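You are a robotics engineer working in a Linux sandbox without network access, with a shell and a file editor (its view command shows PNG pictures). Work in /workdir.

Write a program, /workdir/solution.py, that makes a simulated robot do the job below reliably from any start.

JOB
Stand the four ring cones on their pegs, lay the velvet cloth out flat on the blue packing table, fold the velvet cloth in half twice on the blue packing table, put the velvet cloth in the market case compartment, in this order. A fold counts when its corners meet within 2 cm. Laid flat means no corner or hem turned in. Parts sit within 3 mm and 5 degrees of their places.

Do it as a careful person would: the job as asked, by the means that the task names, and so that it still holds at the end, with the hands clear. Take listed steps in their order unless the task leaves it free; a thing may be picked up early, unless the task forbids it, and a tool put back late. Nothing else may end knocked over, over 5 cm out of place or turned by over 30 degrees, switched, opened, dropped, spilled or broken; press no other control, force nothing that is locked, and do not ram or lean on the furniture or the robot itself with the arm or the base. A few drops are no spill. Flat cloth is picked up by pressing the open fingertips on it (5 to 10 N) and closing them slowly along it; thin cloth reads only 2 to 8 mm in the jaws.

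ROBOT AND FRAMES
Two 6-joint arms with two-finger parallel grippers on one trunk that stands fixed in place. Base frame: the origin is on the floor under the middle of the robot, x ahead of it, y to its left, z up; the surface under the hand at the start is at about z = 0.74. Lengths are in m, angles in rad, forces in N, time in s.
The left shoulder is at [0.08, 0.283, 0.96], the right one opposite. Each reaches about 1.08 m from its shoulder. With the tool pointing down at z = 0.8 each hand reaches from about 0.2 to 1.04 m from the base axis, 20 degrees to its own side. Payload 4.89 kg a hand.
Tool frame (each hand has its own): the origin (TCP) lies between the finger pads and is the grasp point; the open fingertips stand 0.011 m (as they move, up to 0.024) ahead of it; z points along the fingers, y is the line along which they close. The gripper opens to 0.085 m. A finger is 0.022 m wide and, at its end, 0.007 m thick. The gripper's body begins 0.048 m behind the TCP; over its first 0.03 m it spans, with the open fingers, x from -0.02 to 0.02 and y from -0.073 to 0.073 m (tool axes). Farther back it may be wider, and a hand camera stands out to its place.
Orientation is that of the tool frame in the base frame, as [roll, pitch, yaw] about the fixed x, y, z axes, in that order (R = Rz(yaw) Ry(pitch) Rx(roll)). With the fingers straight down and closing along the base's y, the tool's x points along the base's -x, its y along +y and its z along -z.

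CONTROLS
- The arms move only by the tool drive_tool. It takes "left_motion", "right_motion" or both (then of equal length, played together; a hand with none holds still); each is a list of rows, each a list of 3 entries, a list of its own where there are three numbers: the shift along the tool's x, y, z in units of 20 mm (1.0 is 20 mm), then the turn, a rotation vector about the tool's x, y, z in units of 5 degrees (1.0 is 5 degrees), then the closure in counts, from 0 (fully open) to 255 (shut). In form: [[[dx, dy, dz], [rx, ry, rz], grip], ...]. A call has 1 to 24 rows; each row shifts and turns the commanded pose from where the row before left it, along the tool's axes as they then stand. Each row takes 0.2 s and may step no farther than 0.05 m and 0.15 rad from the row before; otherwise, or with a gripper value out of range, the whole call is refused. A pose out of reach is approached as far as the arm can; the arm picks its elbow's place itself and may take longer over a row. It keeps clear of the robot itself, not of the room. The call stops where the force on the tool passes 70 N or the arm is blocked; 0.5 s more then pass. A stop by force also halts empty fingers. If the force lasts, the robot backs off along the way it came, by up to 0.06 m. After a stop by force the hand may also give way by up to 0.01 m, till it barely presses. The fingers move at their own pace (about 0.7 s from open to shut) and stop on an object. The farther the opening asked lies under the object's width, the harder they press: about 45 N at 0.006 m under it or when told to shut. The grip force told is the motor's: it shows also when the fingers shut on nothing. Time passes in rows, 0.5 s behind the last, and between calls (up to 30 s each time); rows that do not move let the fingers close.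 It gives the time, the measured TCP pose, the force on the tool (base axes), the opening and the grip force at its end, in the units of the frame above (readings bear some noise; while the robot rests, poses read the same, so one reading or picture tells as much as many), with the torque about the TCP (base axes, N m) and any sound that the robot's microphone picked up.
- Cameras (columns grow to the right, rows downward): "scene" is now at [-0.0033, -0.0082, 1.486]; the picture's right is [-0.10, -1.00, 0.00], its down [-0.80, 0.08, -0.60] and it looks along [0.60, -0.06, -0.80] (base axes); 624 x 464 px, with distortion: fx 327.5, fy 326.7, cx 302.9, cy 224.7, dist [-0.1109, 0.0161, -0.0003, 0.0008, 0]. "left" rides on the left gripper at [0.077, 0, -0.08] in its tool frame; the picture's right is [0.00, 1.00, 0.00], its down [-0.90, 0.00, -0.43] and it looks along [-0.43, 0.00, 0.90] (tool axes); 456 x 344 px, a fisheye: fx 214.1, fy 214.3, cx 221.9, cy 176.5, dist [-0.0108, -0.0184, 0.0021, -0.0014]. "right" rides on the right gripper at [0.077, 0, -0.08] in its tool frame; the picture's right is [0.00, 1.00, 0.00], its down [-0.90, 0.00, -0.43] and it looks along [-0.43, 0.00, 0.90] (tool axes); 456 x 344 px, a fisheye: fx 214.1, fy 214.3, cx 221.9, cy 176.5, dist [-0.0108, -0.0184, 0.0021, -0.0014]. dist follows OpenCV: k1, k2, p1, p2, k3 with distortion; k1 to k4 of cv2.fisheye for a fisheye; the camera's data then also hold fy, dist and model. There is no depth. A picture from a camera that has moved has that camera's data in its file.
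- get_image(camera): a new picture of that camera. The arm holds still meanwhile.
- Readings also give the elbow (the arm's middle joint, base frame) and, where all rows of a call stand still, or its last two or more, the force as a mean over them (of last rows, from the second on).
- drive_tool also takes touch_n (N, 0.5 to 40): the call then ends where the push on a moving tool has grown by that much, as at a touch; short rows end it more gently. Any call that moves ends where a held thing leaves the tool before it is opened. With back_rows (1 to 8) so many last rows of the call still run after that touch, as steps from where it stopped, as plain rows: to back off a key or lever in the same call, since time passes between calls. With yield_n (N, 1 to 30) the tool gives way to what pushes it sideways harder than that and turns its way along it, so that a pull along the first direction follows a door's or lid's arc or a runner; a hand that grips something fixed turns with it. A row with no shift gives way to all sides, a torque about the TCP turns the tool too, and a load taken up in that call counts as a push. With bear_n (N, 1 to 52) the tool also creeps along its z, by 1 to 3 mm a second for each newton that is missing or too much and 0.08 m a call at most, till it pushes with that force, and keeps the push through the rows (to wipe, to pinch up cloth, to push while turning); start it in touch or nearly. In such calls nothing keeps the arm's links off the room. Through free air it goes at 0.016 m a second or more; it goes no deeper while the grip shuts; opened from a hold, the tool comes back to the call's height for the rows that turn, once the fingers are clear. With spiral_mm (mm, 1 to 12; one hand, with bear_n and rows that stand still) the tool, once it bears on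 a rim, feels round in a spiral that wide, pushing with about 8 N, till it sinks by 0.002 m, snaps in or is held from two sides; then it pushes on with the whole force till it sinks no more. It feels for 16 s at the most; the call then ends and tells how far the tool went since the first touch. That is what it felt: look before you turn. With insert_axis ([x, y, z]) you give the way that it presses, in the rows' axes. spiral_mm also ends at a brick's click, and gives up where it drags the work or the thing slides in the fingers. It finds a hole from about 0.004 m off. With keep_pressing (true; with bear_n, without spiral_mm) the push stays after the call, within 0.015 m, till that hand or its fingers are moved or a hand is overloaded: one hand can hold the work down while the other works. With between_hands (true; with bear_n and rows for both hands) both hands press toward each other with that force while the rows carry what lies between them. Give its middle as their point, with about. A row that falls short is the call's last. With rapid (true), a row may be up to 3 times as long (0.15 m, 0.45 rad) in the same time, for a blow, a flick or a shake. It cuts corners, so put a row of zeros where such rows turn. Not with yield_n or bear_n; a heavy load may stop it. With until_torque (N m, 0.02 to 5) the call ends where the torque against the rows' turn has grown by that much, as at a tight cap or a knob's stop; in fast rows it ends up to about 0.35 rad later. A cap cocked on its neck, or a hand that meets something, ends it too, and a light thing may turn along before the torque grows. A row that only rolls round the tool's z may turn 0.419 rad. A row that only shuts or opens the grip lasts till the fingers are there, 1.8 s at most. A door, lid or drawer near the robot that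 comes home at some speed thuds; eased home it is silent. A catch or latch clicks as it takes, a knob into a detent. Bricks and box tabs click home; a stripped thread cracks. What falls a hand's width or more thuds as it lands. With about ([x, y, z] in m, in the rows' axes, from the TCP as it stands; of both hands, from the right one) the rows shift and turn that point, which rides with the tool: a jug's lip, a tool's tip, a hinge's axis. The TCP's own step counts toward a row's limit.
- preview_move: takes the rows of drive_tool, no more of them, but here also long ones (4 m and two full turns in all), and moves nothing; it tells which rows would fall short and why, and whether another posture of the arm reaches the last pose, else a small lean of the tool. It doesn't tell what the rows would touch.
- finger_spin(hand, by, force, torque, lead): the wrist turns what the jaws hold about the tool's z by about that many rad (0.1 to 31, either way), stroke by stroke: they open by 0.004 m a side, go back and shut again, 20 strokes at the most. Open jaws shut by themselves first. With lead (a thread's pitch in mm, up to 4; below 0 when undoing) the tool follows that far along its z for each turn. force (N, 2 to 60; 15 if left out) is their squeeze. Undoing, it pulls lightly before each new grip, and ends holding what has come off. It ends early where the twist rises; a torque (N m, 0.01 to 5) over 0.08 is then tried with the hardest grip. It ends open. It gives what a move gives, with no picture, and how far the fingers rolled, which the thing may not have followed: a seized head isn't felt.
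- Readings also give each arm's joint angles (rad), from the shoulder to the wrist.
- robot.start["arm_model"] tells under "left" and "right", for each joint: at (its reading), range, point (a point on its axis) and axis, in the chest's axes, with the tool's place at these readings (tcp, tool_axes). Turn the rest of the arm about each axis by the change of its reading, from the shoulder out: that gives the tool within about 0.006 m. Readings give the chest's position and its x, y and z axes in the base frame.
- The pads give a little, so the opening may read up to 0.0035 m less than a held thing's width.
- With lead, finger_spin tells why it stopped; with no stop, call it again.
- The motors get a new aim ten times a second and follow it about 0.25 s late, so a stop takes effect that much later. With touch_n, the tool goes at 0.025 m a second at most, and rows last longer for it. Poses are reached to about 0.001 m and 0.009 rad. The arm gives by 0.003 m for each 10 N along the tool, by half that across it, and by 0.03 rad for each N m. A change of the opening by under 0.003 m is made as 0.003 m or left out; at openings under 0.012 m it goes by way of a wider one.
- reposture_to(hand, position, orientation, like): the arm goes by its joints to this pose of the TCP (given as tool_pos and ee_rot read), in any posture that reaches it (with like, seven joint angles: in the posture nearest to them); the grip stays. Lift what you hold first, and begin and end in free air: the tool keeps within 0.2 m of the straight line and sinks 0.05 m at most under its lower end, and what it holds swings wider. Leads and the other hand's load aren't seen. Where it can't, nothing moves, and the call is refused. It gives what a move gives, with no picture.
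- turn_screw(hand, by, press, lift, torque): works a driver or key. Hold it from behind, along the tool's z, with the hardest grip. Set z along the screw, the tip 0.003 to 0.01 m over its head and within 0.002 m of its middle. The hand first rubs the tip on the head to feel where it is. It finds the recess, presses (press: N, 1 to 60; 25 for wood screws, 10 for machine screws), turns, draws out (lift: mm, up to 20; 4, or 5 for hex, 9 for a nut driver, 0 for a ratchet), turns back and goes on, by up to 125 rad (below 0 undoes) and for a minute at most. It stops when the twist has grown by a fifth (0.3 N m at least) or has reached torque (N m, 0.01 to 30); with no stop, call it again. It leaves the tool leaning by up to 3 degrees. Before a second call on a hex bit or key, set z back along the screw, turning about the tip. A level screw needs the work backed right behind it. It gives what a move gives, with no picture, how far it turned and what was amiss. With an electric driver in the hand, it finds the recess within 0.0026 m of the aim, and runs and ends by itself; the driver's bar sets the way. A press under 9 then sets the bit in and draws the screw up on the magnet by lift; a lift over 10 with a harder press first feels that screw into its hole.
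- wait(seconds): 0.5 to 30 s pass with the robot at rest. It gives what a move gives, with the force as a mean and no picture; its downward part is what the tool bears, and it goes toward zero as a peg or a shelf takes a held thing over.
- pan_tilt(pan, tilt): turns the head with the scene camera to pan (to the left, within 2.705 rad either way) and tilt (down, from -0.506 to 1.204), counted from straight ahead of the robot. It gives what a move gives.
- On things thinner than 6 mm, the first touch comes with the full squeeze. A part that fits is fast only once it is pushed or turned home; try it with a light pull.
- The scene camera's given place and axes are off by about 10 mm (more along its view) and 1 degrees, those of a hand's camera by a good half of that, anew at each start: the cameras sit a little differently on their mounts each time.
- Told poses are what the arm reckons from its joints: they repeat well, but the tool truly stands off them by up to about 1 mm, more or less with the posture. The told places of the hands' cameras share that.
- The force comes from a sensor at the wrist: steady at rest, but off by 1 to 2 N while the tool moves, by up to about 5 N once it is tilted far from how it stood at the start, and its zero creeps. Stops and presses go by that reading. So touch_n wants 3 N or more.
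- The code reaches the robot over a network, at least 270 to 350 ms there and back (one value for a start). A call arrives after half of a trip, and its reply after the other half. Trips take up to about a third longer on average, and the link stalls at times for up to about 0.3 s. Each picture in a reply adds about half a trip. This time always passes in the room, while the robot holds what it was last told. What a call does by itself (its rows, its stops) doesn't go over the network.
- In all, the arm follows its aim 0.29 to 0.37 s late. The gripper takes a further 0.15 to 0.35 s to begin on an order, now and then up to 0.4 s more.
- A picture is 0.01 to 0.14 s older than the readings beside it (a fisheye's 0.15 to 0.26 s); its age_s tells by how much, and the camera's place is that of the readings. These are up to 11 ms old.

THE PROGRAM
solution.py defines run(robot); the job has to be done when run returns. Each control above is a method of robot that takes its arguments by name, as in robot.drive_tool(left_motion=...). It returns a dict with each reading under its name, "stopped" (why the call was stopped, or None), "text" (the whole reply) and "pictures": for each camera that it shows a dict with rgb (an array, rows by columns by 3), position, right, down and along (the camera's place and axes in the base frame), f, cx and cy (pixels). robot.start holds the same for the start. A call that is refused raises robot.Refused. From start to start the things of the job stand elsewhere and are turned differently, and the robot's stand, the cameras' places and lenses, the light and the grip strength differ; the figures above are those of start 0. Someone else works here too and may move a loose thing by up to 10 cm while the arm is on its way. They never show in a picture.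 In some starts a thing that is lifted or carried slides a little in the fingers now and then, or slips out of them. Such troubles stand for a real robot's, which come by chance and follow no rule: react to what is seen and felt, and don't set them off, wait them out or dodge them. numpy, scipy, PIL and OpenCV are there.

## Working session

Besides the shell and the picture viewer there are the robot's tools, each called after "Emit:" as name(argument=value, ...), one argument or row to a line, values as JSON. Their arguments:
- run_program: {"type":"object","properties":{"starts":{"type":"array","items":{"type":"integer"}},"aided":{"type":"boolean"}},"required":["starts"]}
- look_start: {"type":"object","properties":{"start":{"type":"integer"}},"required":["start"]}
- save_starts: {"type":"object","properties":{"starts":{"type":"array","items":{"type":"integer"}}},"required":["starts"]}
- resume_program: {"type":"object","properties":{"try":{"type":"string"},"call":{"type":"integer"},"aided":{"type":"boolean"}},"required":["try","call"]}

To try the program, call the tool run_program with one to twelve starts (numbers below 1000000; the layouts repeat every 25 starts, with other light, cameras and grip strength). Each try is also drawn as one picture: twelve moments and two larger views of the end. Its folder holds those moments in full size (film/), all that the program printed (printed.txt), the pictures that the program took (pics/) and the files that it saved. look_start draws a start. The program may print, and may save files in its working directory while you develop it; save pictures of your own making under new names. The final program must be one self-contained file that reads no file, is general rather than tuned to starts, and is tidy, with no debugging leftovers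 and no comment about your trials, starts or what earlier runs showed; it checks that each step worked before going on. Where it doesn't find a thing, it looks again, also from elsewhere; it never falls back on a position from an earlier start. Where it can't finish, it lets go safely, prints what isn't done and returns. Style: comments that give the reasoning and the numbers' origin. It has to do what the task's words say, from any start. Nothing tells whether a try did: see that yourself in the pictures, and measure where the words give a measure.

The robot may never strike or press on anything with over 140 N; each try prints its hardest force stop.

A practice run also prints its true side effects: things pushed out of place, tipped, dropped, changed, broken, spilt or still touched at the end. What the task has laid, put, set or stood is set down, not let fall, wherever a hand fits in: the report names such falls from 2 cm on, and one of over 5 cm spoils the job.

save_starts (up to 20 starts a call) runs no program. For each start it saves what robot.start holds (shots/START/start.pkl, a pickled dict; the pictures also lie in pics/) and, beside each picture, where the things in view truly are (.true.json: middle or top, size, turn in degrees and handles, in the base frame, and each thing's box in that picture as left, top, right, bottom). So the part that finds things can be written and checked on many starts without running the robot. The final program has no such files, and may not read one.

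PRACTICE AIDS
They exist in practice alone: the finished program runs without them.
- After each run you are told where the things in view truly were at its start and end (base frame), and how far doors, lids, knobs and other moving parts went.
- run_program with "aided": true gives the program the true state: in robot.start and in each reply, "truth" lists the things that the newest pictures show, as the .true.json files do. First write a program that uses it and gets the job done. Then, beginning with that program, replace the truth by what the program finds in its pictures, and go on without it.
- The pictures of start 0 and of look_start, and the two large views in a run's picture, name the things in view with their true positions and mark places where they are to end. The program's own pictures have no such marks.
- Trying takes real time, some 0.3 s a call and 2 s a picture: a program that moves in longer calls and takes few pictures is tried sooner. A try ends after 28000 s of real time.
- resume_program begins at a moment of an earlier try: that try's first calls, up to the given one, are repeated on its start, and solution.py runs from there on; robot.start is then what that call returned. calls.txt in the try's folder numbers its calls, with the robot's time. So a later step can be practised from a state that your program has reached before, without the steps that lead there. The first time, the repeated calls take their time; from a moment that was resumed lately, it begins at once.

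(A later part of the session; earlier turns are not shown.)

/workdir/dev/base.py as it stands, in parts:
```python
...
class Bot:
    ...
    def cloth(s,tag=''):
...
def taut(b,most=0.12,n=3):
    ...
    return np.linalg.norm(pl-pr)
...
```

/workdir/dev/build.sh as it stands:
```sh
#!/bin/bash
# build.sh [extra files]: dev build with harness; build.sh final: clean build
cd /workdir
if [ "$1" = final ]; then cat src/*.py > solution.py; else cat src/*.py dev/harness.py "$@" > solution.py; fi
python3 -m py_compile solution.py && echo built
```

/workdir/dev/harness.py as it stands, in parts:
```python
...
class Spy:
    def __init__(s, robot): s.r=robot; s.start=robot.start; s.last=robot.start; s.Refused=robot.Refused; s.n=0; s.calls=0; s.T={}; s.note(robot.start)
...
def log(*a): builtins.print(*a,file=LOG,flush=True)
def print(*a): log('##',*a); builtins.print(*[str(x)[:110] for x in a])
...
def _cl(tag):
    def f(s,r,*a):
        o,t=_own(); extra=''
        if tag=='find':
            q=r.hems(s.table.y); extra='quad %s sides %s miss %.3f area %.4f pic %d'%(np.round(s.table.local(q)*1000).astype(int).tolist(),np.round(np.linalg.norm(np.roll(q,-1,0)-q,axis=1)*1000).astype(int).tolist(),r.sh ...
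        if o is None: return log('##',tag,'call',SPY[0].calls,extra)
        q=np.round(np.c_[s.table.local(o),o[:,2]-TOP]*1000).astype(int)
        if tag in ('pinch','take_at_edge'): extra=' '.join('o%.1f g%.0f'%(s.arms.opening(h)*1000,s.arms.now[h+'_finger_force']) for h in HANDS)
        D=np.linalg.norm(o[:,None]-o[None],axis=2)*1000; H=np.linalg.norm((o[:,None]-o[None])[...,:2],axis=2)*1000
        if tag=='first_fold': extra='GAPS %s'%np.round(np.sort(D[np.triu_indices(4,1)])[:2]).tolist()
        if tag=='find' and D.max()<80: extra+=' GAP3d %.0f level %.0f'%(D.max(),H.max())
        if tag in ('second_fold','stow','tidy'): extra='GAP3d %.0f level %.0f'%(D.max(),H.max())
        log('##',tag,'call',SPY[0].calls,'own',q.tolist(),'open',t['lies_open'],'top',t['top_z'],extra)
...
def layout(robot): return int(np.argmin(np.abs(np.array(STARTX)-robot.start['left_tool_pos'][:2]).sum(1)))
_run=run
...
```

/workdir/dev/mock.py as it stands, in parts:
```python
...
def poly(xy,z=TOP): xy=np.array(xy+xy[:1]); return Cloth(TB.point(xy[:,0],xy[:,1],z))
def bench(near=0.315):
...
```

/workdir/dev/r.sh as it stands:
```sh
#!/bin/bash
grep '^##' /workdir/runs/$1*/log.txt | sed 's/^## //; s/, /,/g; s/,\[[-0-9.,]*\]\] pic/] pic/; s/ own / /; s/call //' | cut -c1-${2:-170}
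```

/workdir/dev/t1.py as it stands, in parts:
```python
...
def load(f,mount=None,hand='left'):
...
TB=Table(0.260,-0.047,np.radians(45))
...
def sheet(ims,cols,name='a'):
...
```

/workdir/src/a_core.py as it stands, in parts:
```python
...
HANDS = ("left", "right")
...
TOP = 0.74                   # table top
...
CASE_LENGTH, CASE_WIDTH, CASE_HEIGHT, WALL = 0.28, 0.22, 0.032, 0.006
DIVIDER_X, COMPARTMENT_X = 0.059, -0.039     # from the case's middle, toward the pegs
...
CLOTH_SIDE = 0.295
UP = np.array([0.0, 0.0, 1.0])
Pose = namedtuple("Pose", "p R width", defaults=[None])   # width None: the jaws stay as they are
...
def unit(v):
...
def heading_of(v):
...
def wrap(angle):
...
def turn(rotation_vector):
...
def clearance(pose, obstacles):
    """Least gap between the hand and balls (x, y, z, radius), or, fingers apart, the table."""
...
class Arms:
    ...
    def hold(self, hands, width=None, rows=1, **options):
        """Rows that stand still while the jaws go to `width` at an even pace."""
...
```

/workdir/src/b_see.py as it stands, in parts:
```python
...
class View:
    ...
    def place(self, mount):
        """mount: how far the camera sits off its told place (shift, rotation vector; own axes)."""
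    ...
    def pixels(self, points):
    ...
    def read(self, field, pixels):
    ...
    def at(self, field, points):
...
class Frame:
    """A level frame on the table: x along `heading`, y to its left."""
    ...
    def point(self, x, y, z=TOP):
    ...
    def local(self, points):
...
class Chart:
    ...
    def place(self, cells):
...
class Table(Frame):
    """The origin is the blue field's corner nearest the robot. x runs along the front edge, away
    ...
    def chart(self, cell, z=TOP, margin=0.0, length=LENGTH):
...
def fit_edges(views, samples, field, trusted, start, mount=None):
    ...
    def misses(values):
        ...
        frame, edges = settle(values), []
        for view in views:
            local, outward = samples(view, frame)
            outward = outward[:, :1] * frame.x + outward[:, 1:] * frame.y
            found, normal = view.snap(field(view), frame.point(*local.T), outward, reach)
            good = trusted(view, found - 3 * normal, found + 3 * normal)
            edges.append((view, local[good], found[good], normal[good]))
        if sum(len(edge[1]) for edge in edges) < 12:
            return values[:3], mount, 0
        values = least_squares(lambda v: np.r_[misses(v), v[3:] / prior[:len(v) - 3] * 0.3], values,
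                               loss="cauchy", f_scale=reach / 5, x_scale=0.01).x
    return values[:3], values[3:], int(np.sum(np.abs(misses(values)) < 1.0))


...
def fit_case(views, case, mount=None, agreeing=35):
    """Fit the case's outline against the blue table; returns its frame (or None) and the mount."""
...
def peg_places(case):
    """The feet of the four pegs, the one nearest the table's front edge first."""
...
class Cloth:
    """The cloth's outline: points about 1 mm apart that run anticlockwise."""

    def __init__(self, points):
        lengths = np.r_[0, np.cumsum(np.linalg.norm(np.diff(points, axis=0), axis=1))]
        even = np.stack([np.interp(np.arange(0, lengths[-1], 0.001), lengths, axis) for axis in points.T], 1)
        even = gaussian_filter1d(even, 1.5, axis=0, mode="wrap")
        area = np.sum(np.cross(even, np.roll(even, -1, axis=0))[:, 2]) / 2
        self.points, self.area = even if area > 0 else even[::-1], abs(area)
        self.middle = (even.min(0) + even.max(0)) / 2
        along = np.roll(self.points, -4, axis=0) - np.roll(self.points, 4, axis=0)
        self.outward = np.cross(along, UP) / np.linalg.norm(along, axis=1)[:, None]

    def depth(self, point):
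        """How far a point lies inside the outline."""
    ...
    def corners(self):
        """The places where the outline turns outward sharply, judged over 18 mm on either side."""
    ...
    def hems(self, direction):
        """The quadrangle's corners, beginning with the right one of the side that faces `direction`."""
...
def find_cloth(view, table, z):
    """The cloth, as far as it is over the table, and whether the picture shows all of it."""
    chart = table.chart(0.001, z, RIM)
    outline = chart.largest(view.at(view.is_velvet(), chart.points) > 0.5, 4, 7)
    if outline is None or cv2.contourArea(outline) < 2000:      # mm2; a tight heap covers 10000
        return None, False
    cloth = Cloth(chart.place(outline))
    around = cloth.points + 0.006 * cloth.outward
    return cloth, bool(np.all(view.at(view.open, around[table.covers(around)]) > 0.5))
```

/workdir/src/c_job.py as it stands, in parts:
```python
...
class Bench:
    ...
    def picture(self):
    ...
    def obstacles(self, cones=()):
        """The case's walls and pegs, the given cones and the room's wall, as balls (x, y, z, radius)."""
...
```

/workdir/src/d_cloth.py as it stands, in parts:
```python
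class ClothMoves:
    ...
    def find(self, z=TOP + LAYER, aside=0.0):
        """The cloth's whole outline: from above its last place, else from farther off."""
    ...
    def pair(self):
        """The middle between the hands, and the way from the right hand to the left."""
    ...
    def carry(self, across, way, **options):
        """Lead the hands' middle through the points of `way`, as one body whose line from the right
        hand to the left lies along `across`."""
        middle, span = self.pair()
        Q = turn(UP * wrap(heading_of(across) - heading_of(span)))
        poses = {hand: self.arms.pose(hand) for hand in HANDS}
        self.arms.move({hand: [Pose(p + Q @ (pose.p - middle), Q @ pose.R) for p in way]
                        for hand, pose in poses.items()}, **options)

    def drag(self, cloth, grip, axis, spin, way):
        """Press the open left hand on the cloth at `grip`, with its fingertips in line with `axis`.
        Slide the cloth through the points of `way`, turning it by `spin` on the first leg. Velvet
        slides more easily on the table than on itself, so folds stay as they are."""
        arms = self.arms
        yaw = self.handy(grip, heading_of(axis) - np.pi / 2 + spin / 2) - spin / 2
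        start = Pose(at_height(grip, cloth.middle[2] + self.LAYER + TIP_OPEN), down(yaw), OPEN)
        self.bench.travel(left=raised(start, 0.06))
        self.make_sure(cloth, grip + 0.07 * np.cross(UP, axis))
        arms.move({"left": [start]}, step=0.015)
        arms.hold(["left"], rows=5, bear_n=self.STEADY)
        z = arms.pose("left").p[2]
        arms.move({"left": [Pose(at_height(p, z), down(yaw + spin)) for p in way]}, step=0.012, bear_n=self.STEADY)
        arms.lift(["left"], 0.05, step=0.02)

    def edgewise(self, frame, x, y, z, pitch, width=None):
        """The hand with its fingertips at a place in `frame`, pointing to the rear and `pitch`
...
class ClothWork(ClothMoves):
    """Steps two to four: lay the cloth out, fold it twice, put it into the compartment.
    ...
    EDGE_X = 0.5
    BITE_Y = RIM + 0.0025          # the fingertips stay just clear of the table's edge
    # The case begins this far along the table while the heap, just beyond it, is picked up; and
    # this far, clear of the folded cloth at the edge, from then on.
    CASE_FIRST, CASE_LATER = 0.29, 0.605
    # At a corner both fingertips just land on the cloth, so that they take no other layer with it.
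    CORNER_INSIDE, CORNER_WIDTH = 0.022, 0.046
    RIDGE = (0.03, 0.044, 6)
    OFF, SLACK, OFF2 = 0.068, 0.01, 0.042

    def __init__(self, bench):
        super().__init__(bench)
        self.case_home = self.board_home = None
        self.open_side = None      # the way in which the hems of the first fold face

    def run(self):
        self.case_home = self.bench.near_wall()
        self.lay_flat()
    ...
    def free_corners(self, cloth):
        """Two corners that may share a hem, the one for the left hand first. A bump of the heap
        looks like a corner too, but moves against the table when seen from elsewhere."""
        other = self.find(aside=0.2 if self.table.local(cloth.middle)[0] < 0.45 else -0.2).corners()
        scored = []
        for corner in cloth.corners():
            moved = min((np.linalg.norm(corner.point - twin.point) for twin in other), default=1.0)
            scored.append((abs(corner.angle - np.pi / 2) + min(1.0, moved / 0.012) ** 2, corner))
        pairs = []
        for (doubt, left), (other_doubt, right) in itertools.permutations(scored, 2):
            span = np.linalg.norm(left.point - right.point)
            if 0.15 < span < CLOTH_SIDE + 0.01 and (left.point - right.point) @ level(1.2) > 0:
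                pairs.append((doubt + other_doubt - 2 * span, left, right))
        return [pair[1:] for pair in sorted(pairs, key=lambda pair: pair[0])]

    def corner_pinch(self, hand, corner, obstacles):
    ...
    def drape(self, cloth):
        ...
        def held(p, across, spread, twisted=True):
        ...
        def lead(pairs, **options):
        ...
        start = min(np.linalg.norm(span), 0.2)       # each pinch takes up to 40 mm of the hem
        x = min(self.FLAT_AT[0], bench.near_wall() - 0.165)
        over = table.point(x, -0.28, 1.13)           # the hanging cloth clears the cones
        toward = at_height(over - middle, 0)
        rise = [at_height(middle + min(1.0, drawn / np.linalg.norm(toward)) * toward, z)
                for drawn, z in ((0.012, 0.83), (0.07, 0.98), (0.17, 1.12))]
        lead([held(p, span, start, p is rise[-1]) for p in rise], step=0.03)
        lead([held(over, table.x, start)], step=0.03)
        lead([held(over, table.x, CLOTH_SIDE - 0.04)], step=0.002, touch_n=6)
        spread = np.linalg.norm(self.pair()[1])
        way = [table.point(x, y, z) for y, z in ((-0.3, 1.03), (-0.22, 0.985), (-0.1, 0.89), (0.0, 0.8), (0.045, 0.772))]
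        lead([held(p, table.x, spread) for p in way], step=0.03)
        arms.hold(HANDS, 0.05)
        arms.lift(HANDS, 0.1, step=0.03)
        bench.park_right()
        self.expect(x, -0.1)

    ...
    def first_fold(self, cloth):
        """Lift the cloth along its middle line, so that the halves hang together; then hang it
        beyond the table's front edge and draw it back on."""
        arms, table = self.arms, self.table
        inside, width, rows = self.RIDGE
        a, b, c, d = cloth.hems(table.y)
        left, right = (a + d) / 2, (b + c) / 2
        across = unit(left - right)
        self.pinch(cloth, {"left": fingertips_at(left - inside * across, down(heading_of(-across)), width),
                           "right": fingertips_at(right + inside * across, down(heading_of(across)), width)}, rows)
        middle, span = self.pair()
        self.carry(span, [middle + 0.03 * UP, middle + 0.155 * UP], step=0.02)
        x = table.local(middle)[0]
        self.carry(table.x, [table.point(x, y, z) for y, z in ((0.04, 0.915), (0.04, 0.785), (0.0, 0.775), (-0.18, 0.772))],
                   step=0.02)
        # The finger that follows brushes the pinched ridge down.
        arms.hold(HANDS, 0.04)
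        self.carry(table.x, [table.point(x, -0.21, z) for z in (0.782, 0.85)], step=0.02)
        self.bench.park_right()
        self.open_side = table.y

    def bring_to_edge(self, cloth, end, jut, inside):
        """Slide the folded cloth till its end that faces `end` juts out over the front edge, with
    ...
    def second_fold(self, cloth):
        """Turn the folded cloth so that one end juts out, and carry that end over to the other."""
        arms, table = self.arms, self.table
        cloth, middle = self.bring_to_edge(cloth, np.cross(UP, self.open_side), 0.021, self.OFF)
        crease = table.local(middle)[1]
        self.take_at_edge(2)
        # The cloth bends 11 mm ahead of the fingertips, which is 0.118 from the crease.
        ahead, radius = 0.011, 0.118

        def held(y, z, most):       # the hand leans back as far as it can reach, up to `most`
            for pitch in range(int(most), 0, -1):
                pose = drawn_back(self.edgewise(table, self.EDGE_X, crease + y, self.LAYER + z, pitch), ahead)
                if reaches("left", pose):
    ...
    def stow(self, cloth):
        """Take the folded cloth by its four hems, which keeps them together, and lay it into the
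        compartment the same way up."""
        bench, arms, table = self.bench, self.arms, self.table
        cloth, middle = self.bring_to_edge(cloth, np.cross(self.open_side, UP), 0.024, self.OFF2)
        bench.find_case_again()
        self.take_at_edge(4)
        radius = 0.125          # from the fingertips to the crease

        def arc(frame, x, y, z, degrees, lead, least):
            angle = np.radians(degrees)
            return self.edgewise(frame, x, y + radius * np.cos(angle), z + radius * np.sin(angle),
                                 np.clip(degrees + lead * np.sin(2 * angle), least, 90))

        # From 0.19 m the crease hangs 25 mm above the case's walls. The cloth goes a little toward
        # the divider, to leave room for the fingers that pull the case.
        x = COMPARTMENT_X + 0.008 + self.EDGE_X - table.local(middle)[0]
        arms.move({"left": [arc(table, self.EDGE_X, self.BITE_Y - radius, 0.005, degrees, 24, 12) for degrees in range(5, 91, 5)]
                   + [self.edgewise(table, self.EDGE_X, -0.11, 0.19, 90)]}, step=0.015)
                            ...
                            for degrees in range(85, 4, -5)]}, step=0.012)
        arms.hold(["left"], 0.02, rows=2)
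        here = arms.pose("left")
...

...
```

```bash
cd /workdir && ls runs | sed 's/_start.*//' | uniq -c | tail -18 | tr '\n' ' '; for r in 022 023 024 025 026; do echo "== $r"; dev/r.sh $r 130 2>/dev/null| grep -vE "^(case|real|variant)" | cut -c1-130 | head -${N:-22}; done | head -60; cat dev/x1.py
```

```text
      3 019       1 020      12 021       1 022       1 023       1 024       1 025       1 026       1 027       1 028       1 029      12 030       1 031       1 032       1 033       1 034       1 035      12 036 == 022
find 3 [[306,-319,1],[13,-319,1],[8,-23,2],[288,-33,20]] open 1.0 top 0.76 quad [[295,-22],[8,-21],[20,-317],[306,-315]] sides [28
start 3 [[306,-319,1],[13,-319,1],[8,-23,2],[288,-33,20]] top 0.76 hands [[160.4,35.5,223.8,85.3]] pic 1
wiped 5 [[306,-319,1],[13,-319,1],[8,-23,2],[300,-27,3]] top 0.749 hands [[282.0,-44.0,27.2,42.8]] pic 1
pressed 6 [[306,-319,1],[13,-319,1],[8,-23,2],[300,-27,0]] top 0.749 hands [[281.7,-44.3,23.5,43.1]] pic 1
half 8 [[310,-316,2],[14,-318,1],[8,-23,1],[295,-34,0]] top 0.754 hands [[281.7,-45.0,25.2,24.8]] pic 2
opened 10 [[310,-316,2],[14,-318,1],[8,-23,1],[302,-25,0]] top 0.75 hands [[281.6,-44.0,23.1,44.3]] pic 3
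lifted 12 [[310,-316,2],[14,-318,1],[8,-23,1],[301,-25,2]] top 0.75 hands [[282.0,-43.8,62.2,44.3]] pic 4
find 15 [[310,-316,2],[14,-318,1],[8,-23,1],[301,-25,2]] open 0.99 top 0.75 quad [[300,-19],[8,-22],[20,-316],[309,-311]] sides [2
pinch 22 [[285,-322,1],[38,-322,1],[24,-25,1],[285,-25,4]] open 0.88 top 0.762 
fold 28 [[63,-327,1],[48,-315,1],[48,-18,2],[48,-29,1]] open 0.52 top 0.763 
find 31 [[63,-327,1],[48,-315,1],[48,-18,2],[48,-29,1]] open 0.52 top 0.763 quad [[193,-21],[45,-18],[52,-319],[196,-311]] sides [
== 023
find 6 [[792,-214,1],[701,-181,1],[585,-291,1],[816,-273,1]] open 0.35 top 0.788 quad [[812,-275],[792,-120],[553,-298],[744,-351]
pressed 9 [[792,-214,1],[703,-175,1],[584,-289,1],[816,-273,1]] top 0.788 hands [[732.5,-254.6,12.5,85.6]] pic 3
dragged 13 [[308,20,-11],[229,-50,3],[205,-199,1],[304,-6,12]] top 0.802 hands [[219.9,-50.7,64.1,85.3]] pic 3
CRASH Traceback (most recent last):
== 024
find 2 [[63,-327,1],[48,-315,1],[48,-18,2],[48,-29,1]] open 0.52 top 0.763 quad [[193,-20],[45,-18],[52,-319],[197,-311]] sides [1
pressed 5 [[63,-327,1],[48,-315,1],[48,-18,2],[48,-29,1]] top 0.763 hands [[120.4,-109.0,12.9,85.3]] pic 1
dragged 7 [[147,-262,1],[133,-249,1],[149,39,-12],[149,26,-11]] top 0.761 hands [[219.3,-48.9,60.9,85.3]] pic 1
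CRASH Traceback (most recent last):
== 025
-35 5 ['X','X','.','.','.','.','.']
-35 20 ['X','X','.','.','.','.','.']
-35 35 ['X','.','.','.','.','.','.']
-35 50 ['.','.','.','.','.','.','.']
0 5 ['X','X','X','X','.','.','.']
0 20 ['X','X','X','X','.','.','.']
0 35 ['X','X','X','.','.','.','.']
0 50 ['.','.','.','.','.','.','.']
35 5 ['X','X','X','X','X','X','.']
35 20 ['X','X','X','X','X','.','.']
35 35 ['X','X','X','.','.','.','.']
35 50 ['X','.','.','.','.','.','.']
right -35 5 ['X','X','X']
right -35 20 ['X','X','X']
right -35 35 ['X','X','X']
right -35 50 ['.','X','.']
right 0 5 ['X','X','X']
right 0 20 ['X','X','Xr']
right 0 35 ['X','X','X']
right 0 50 ['X','X','.']
right 35 5 ['X','.','.']
right 35 20 ['X','.','.']
== 026
find 2 [[63,-327,1],[48,-315,1],[48,-18,2],[48,-29,1]] open 0.52 top 0.763 quad [[194,-20],[45,-18],[52,-319],[197,-311]] sides [1
pressed 11 [[63,-327,1],[48,-315,1],[48,-18,2],[48,-29,1]] top 0.763 hands [[121.9,-109.5,12.7,85.3]] pic 2
dragged 14 [[317,-202,1],[309,-184,1],[378,38,-16],[378,27,-13]] top 0.774 hands [[451.0,-48.7,60.9,85.3]] pic 2
CRASH Traceback (most recent last):
def dev_run(robot):
    b,A,w=restore(robot,[0.2605,-0.0473,0.7891],[0.746,0.272,0.785],[0.0015,0.0022,-0.0024,0.0078,0.0042,-0.0086]); T=b.table
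    c=T.point(0.302,-0.022); d=unit(T.x+T.y)
    R=down(heading_of(d)-np.pi/2,0.0)
    b.travel(left=Pose(c-d*0.0+UP*0.06+R[:,0]*0.0,R,OPEN)); snap('left'); own('before')
    R=down(heading_of(d)-np.pi/2)
    A.move({'left':[fingertips_at(c-0.07*d+UP*0.03,R,SHUT),fingertips_at(c-0.07*d+UP*0.004,R,SHUT)]},step=0.01)
    A.move({'left':[fingertips_at(c-0.02*d+UP*0.004,R,SHUT)]},step=0.006); own('mid'); snap('left')
    A.move({'left':[fingertips_at(c+0.02*d+UP*0.003,R,SHUT)]},step=0.006); own('end'); snap('left')
    A.lift(['left'],0.05); own('up'); snap('left')
    w.seen=Cloth(T.point([0.02,0.3,0.3,0.02,0.02],[-0.3,-0.3,-0.02,-0.02,-0.3]))
    cloth=w.find(); poses=w.across_pinch(cloth,T.y,0.5,0.018,0.05)
    b.travel(**{h:raised(p,0.06) for h,p in poses.items()}); A.move({h:[raised(p,0.001)] for h,p in poses.items()},step=0.02)
    A.hold(HANDS,rows=8,bear_n=7); own('bear'); snap('left','right')
    A.hold(HANDS,0.03,rows=3,bear_n=7); own('30'); snap('left','right')
    A.hold(HANDS,0.011,rows=3,bear_n=7); own('11'); snap('left','right')
    A.hold(HANDS,SHUT,rows=2); own('shut'); snap('left','right')
    m,s=w.pair(); w.carry(s,[m+0.03*UP],step=0.02); own('up3'); snap('left','right')
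    w.carry(s,[m+0.155*UP],step=0.02); own('up'); snap('left','right')
    w.carry(T.x,[T.point(0.162,0.04,0.915),T.point(0.162,0.04,0.785)],step=0.02); own('hang')
    w.carry(T.x,[T.point(0.162,0.0,0.775),T.point(0.162,-0.18,0.772)],step=0.02); own('on'); snap('left','right')
    A.hold(HANDS,0.04); own('open'); snap('left','right')
    w.let_go(-T.y); w.find(2)
```

```bash
cd /workdir
cat > dev/t4.py <<'EOF'
from t1 import *
import re
ims=[]
for d in sorted(glob.glob('runs/036_*')):
    L=open(d+'/log.txt').read().split('\n'); case=None
    cs=[(int(re.search(r'pic (\d+)',l)[1]),[float(x) for x in re.search(r'\[(.*?)\]',l)[1].split()]) for l in L if l.startswith('## case [')]
    out=[]
    for f in sorted(glob.glob(d+'/p*.pkl'),key=lambda f:int(f.split('/p')[-1][:-4]))[:34]:
        n=int(f.split('/p')[-1][:-4]); v=load(f)
        if not 0.02<v.hand.width<0.032: continue
        case=Frame(*[c for k,c in cs if k<=n][-1])
        r=fit_case([v],case,agreeing=1)[0]
        out.append((n,r and round(1000*np.linalg.norm(peg_places(r)-peg_places(case),axis=1).max(),1)))
        if d.endswith(('t18','t0')) and len(out)==1:
            im=v.picture['rgb'][:,:,::-1].copy()
            for z in (TOP,TOP+CASE_HEIGHT):
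                for a in np.linspace(-1,1,30):
                    for p in (case.point(a*.14,.11,z),case.point(a*.14,-.11,z),case.point(.14,a*.11,z),case.point(-.14,a*.11,z)): cv2.circle(im,tuple(v.pixels(p).astype(int)),1,(0,0,255),-1)
            ims.append(im)
    print(d,out)
sheet(ims,2)
EOF
python3 dev/t4.py
```

```text
runs/036_start0 [(19, np.float64(25.1)), (23, np.float64(0.7)), (27, np.float64(0.3)), (31, np.float64(0.7))]
runs/036_start1 [(8, np.float64(1.1)), (12, np.float64(0.3)), (16, np.float64(0.5)), (20, np.float64(1.2))]
runs/036_start12 [(8, np.float64(1.4)), (12, np.float64(0.8)), (16, np.float64(0.6)), (20, np.float64(1.4))]
runs/036_start13 [(8, np.float64(0.4)), (12, np.float64(0.3)), (16, np.float64(0.4)), (20, np.float64(0.9))]
runs/036_start18 [(11, np.float64(24.8)), (15, np.float64(26.6)), (19, np.float64(54.9)), (23, np.float64(65.8)), (27, np.float64(58.7)), (31, np.float64(44.2))]
runs/036_start19 [(12, np.float64(0.6)), (16, np.float64(0.7)), (20, np.float64(0.8)), (24, np.float64(1.3))]
runs/036_start2 [(8, np.float64(0.5)), (12, np.float64(0.5)), (16, np.float64(0.8)), (20, np.float64(1.9))]
runs/036_start22 [(8, np.float64(43.5)), (12, np.float64(0.4)), (16, np.float64(0.4)), (20, np.float64(0.8)), (24, np.float64(1.6))]
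runs/036_start23 [(12, np.float64(0.9)), (16, np.float64(1.1)), (23, np.float64(0.7)), (27, np.float64(1.3))]
runs/036_start3 [(8, np.float64(0.8)), (12, np.float64(0.2)), (16, np.float64(0.8)), (20, np.float64(1.0))]
runs/036_start4 [(8, np.float64(0.5)), (12, np.float64(0.3)), (16, np.float64(0.9)), (20, np.float64(1.9))]
runs/036_start5 [(8, np.float64(0.5)), (12, np.float64(0.3)), (16, np.float64(0.7)), (20, np.float64(1.1))]
```

View /workdir/view/a.png

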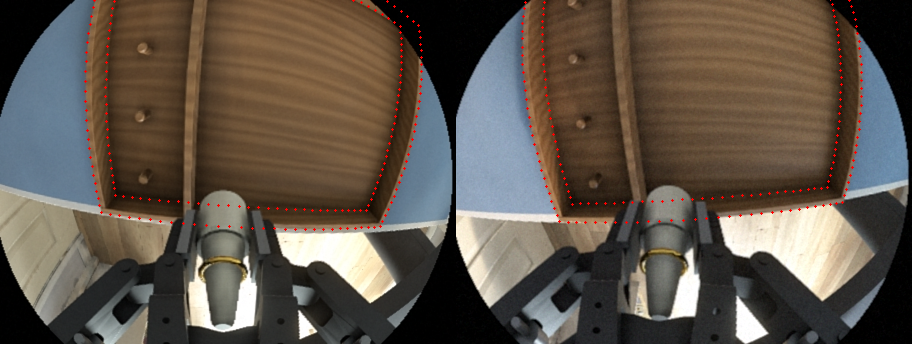

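```bash
cd /workdir && python3 - <<'EOF'
s=open('src/b_see.py').read()
s=s.replace('''        values = least_squares(lambda v: np.r_[misses(v), v[3:] / prior[:len(v) - 3] * 0.3], values,
                               loss="cauchy", f_scale=reach / 5, x_scale=0.01).x''','''        values = least_squares(lambda v: np.r_[misses(v), (v[:3] - start) * 60, v[3:] / prior[:len(v) - 3] * 0.3],
                               values, loss="cauchy", f_scale=reach / 5, x_scale=0.01).x''')
s=s.replace('''            return values[:3], mount, 0
''','''            return values[:3], mount, 0
        # The slight pull toward `start` holds the frame in a direction that no visible edge fixes.
''')
open('src/b_see.py','w').write(s)
EOF
python3 dev/t4.py | sed 's/np.float64//g' | grep -E "t0|t18|t22"; cat dev/o.py; XS=0.5,0.9 YS=-0.42,-0.05 python3 dev/o.py 3 1 036_start0/p40 036_start0/p41 036_start1/p26
```

```text
runs/036_start0 [(19, (2.7)), (23, (0.5)), (27, (0.2)), (31, (0.7))]
runs/036_start18 [(11, (2.4)), (15, (2.7)), (19, (1.8)), (23, (0.5)), (27, (1.4)), (31, (0.7))]
runs/036_start22 [(8, (0.7)), (12, (0.3)), (16, (0.4)), (20, (0.9)), (24, (1.6))]
# o.py cols scale run/pNN ... ; env XS, YS
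import sys,os; sys.path.insert(0,'dev')
from t1 import *
def ortho(v,xs,ys,z=TOP,res=0.001,outline=False):
    ch=Chart(TB,xs,ys,res,z); px=v.pixels(ch.points).astype(np.float32); im=cv2.remap(v.picture['rgb'],px[...,0],px[...,1],cv2.INTER_CUBIC)[:,:,::-1].copy()
    im=(255*(im/255.)**0.7).astype(np.uint8)
    f=lambda p:tuple(((TB.local(p)-[xs[0],ys[0]])/res).round().astype(int).tolist())
    if outline:
        cl=find_cloth(v,TB,z)[0]
        if cl:
            for p in cl.points[::4]: cv2.circle(im,f(p),0,(0,255,255),-1)
    for t in v.T.get('velvet cloth',[]):
        for i,p in enumerate(t['own_corners']): cv2.circle(im,f(np.array(p)),2,[(0,0,255),(0,255,0),(255,255,0),(0,255,255)][i],-1)
    return im[::-1].copy()
if __name__=='__main__':
    xs=eval(os.environ.get('XS','(-0.03,0.35)')); ys=eval(os.environ.get('YS','(-0.35,0.03)')); ims=[]
    for f in sys.argv[3:]:
        im=ortho(load('runs/'+f+'.pkl'),xs,ys,TOP+0.003,float(sys.argv[2])/1000,'OUT' in os.environ); cv2.putText(im,f.replace('start',''),(3,12),0,0.4,(0,255,255),1); ims.append(im)
    sheet(ims,int(sys.argv[1]))
```

View /workdir/view/a.png

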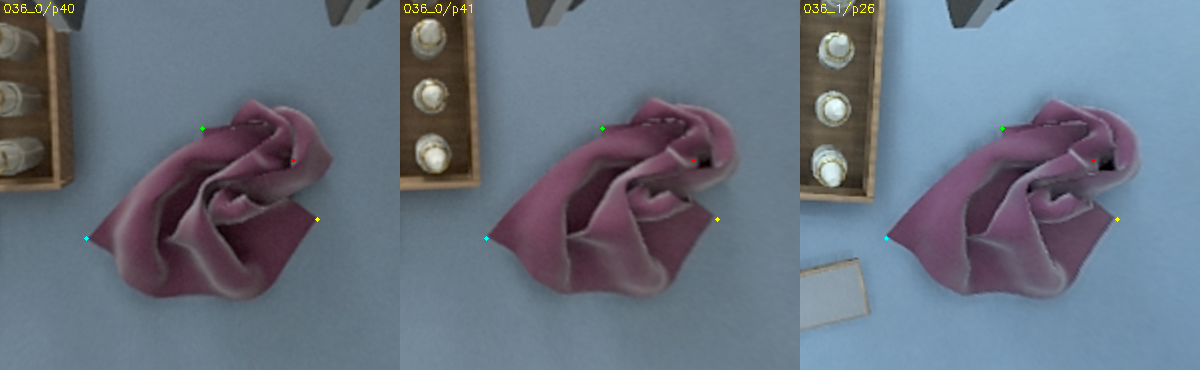

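```bash
cd /workdir && cat > dev/t5.py <<'EOF'
from t1 import *
import re
from scipy.spatial import cKDTree
rows={}
for d in sorted(glob.glob('runs/036_*')+glob.glob('runs/030_*')):
    L=[l for l in open(d+'/log.txt') if l.startswith('## ')]
    tb=[l for l in L if l.startswith('## case [')]
    if not tb: continue
    T=Table(*[float(x) for x in re.search(r'table \[(.*?)\]',tb[0])[1].split()])
    i=[k for k,l in enumerate(L) if l.startswith('## corners')]
    if not i: continue
    n=[int(re.search(r'pic (\d+)',l)[1]) for l in L[:i[0]] if l.startswith('## find')][-2:]
    V=[load(d+'/p%02d.pkl'%k) for k in n]; C=[find_cloth(v,T,TOP+0.002)[0] for v in V]
    own=np.array(V[0].T['velvet cloth'][0]['own_corners'])
    tree=cKDTree(C[1].points)
    for c in C[0].corners():
        true=np.linalg.norm((own-c.point)[:,:2],axis=1).min()<0.01
        near=C[0].points[np.linalg.norm(C[0].points-c.point,axis=1)<0.02]
        mis=tree.query(near)[0]
        side=np.cross(UP,c.inward)
        P=np.array([c.point+a*c.inward+b*(a-0.006)*side for a in np.arange(0.009,0.026,0.002) for b in np.linspace(-0.7,0.7,7)])
        f=[]
        for v,cl in zip(V,C):
            inner=cl.points-0.008*cl.outward; allb=v.at(v.bright,inner); b=v.at(v.bright,P)
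            f+=[b.mean()-np.percentile(allb,20),b.std()]
        key=tuple((np.round(T.local(c.point)/0.04)*40).astype(int).tolist())
        rows.setdefault((bool(true),key),[]).append([np.degrees(c.angle),mis.mean()*1000,np.median(mis)*1000,tree.query(c.point)[0]*1000]+f)
np.set_printoptions(precision=2)
for k,v in sorted(rows.items()):
    v=np.array(v); print(k,len(v)); print('  min',v.min(0),'\n  max',v.max(0))
EOF
python3 dev/t5.py
```

```text
(False, (760, -160)) 21
  min [113.28   1.17   0.49   0.24   0.     0.15  -0.21   0.18] 
  max [119.79   2.47   2.02   2.15   0.29   0.38   0.12   0.37]
(False, (840, -200)) 21
  min [120.76   3.82   1.76   1.73   0.27   0.04  -0.31   0.37] 
  max [128.72   9.67   8.44   8.54   0.51   0.07   0.39   0.68]
(True, (600, -280)) 21
  min [89.66  0.5   0.44  0.18  0.25  0.23 -0.18  0.03] 
  max [95.65  2.69  2.8   2.33  0.55  0.33  0.11  0.14]
(True, (720, -200)) 9
  min [130.79   0.67   0.57   0.46   0.27   0.06   0.28   0.09] 
  max [138.92   2.33   2.35   2.77   0.44   0.1    0.45   0.13]
(True, (720, -160)) 12
  min [129.41   0.68   0.45   0.24   0.24   0.06   0.24   0.08] 
  max [137.4    1.95   2.15   2.15   0.61   0.1    0.64   0.11]
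(True, (800, -280)) 21
  min [101.4    0.68   0.47   0.3   -0.34   0.02  -0.16   0.05] 
  max [109.84   2.74   3.83   4.77  -0.07   0.06   0.05   0.11]
```

```bash
cd /workdir && python3 - <<'EOF'
s=open('src/d_cloth.py').read()
a=s.index('        middle, span = self.pair()\n        Q = turn'); b=s.index('    def drag(self')
s=s[:a]+'''        middle, span = self.pair()
        spin = wrap(heading_of(across) - heading_of(span))
        shares = np.linspace(0, 1, 2 + int(abs(spin) / 0.1))[1:]
        stages = [(middle + share * (way[0] - middle), turn(UP * spin * share)) for share in shares]
        stages += [(p, turn(UP * spin)) for p in way[1:]]
        poses = {hand: self.arms.pose(hand) for hand in HANDS}
        self.arms.move({hand: [Pose(p + Q @ (pose.p - middle), Q @ pose.R) for p, Q in stages]
                        for hand, pose in poses.items()}, **options)

'''+s[b:]
s=s.replace('''    OFF, SLACK, OFF2 = 0.068, 0.01, 0.042
''','''    OFF, SLACK, OFF2, LOW, ORDER = 0.058, 0.012, 0.042, 20, 'A'
''')
s=s.replace('''        a, b, c, d = cloth.hems(table.y)
        left, right = (a + d) / 2, (b + c) / 2
        across = unit(left - right)
''','''        a, b, c, d = cloth.hems(table.y if self.ORDER == 'A' else -table.x)
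        left, right = (a + d) / 2, (b + c) / 2
        across = unit(left - right)
        self.shear = (a + b - c - d) @ across / 2
''')
s=s.replace('''self.bring_to_edge(cloth, np.cross(UP, self.open_side), 0.021, self.OFF)
''','''self.bring_to_edge(cloth, np.cross(UP, self.open_side) * (1 if self.ORDER == 'B' else -1), 0.021, self.OFF)
        self.ends = -table.y
''')
s=s.replace("self.bring_to_edge(cloth, np.cross(self.open_side, UP), 0.024, self.OFF2)","self.bring_to_edge(cloth, self.ends, 0.024, self.OFF2)")
a=s.index('        radius = 0.125 '); b=s.index('        arms.hold(["left"], 0.02, rows=2)')
s=s[:a]+'''        radius, obstacles = 0.122, bench.obstacles()        # from the fingertips to the crease

        def arc(frame, x, y, z, degrees):
            """The jaws stay as level as the case's wall allows. Tilted ones would shift the layers
            against each other, by the angle times the layers' distance."""
            angle = np.radians(degrees)
            for pitch in range(5, 90):
                pose = self.edgewise(frame, x, y + radius * np.cos(angle), z + radius * np.sin(angle), pitch, 0.02)
                if frame is table or clearance(pose, obstacles) > 0.003:
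                    break
            return pose._replace(width=None)

        # From 0.18 m the crease hangs 25 mm above the case's walls. The cloth goes a little toward
        # the divider, to leave room for the fingers that pull the case.
        x = COMPARTMENT_X + 0.008 + self.EDGE_X - table.local(middle)[0]
        arms.move({"left": [arc(table, self.EDGE_X, self.BITE_Y - radius, 0.005, degrees) for degrees in range(5, 91, 5)]
                   + [arc(table, self.EDGE_X, -0.11, 0.06, 90)]}, step=0.015)
        arms.move({"left": [arc(bench.case, x, -0.083, z, 90) for z in (0.06, 0.01)]}, step=0.02)
        # The crease lands first and is drawn along by 15 mm, which keeps the layers taut.
        arms.move({"left": [arc(bench.case, x, -0.083 + 0.015 * (90 - degrees) / 70, 0.01, degrees)
                            for degrees in range(85, self.LOW - 1, -5)]}, step=0.012)
'''+s[b:]
a=s.index('        other = self.find(aside'); b=s.index('        pairs = []')
s=s[:a]+'''        other = self.find(aside=0.2 if self.table.local(cloth.middle)[0] < 0.45 else -0.2)
        scored = []
        for corner in cloth.corners():
            near = cloth.points[np.linalg.norm(cloth.points - corner.point, axis=1) < 0.02]
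            moved = np.mean([abs(other.depth(point)) for point in near])
            # Velvet shows every slope as a change of sheen, so a flat corner is even in colour.
            side = np.cross(UP, corner.inward)
            patch = np.array([corner.point + inside * corner.inward + share * (inside - 0.006) * side
                              for inside in np.arange(0.009, 0.026, 0.002) for share in np.linspace(-0.7, 0.7, 7)])
            uneven = min(seen.view.at(seen.view.bright, patch).std() for seen in (cloth, other))
            scored.append((abs(corner.angle - np.pi / 2) + min(1.0, moved / 0.009) ** 2 + uneven, corner))
'''+s[b:]
s=s.replace('''        lead([held(over, table.x, CLOTH_SIDE - 0.04)], step=0.002, touch_n=6)
        spread = np.linalg.norm(self.pair()[1])
        way = [table.point(x, y, z) for y, z in ((-0.3, 1.03), (-0.22, 0.985), (-0.1, 0.89), (0.0, 0.8), (0.045, 0.772))]
''','''        lead([held(over, table.x, CLOTH_SIDE - 0.04)], step=0.002, touch_n=6)
        spread = np.linalg.norm(self.pair()[1])
        way = [table.point(x, y, z) for y, z in ((-0.3, 1.03), (-0.22, 0.985), (-0.1, 0.89), (0.0, 0.8), (0.045, 0.772))]
        if spread < 0.205:
            way = way[:2] + [table.point(x, -0.1, 0.87), table.point(x, -0.03, 0.775)]
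''')
open('src/d_cloth.py','w').write(s)
s=open('src/b_see.py').read()
s=s.replace('''    def __init__(self, points):
        lengths''','''    def __init__(self, points, view=None):
        self.view = view
        lengths''').replace("cloth = Cloth(chart.place(outline))","cloth = Cloth(chart.place(outline), view)")
open('src/b_see.py','w').write(s)
h=open('dev/harness.py').read()
h=h.replace("extra='GAPS %s'%np.round(np.sort(D[np.triu_indices(4,1)])[:2]).tolist()","extra='GAPS %s shear %.0f'%(np.round(np.sort(D[np.triu_indices(4,1)])[:2]).tolist(),s.shear*1000)")
open('dev/harness.py','w').write(h)
EOF
cat > dev/x2.py <<'EOF'
def dev_run(robot):
    k=layout(robot); v=('AB'[k%2],)+[(20,0.042),(20,0.06),(10,0.042)][(k//2)%3]; log('## variant',k,v)
    ClothWork.ORDER,ClothWork.LOW,ClothWork.OFF2=v
    _run(robot)
EOF
cat > dev/m1.py <<'EOF'
from mock import *
for order,low in (('A',20),('B',10)):
    m,b=bench(0.605); Cloth.agrees_with=lambda *a:True
    w=ClothWork(b); w.ORDER=order; w.LOW=low
    F=poly([[0.022,-0.315],[0.317,-0.315],[0.31,-0.02],[0.015,-0.02]]); w.first_fold(F); print('fold',m.t,w.shear)
    o=0.032*(order=='A')
    seq=[poly([[0.41+o,-0.264],[0.558+o,-0.264],[0.558+o,0.01],[0.41+o,0.01]]),poly([[0.458-2*o,-0.1135],[0.606-2*o,-0.1135],[0.606-2*o,0.01],[0.458-2*o,0.01]]),None]
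    w.find=lambda *a,**k:seq.pop(0)
    w.second_fold(poly([[0.015,-0.195],[0.31,-0.195],[0.31,-0.047],[0.015,-0.047]])); print('fold',m.t,TB.local(TB.origin+w.open_side))
    mv=b.arms.move
    def move(ways,**k):
        if k.get('step')==0.012 and len(ways['left'])>8: print([round(np.degrees(np.arcsin(-p.R[2,2]))) for p in ways['left']])
        return mv(ways,**k)
    b.arms.move=move
    w.stow(poly([[0.42,-0.264],[0.568,-0.264],[0.568,-0.116],[0.42,-0.116]])); print('stow',m.t,m.n,TB.local(TB.origin+w.open_side))
EOF
python3 dev/m1.py && dev/build.sh dev/x2.py
```

```text
fold 28.500000000000007 -0.007000033091914451
fold 71.50000000000003 [-1.  0.]
[5, 5, 5, 5, 5, 5, 5, 5, 5, 5, 9, 7, 11, 23]
stow 119.20000000000005 44 [ 1. -0.]
fold 32.20000000000001 0.0069980639595396505
fold 79.10000000000004 [ 1. -0.]
[5, 5, 5, 5, 5, 5, 5, 5, 5, 5, 9, 7, 11, 23, 38, 51]
stow 127.20000000000006 46 [-1.  0.]
built
```

```bash
cd /workdir && sed -i 's/radius, obstacles = 0.122, bench.obstacles()        #/radius, obstacles = 0.122, bench.obstacles(bench.seated_cones())    #/' src/d_cloth.py && python3 dev/m1.py | grep '^\[' && dev/build.sh dev/x2.py
```

```text
[5, 5, 5, 5, 5, 5, 5, 5, 5, 5, 9, 7, 11, 23]
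[5, 5, 5, 5, 5, 5, 5, 5, 5, 5, 9, 7, 11, 23, 38, 51]
built
```

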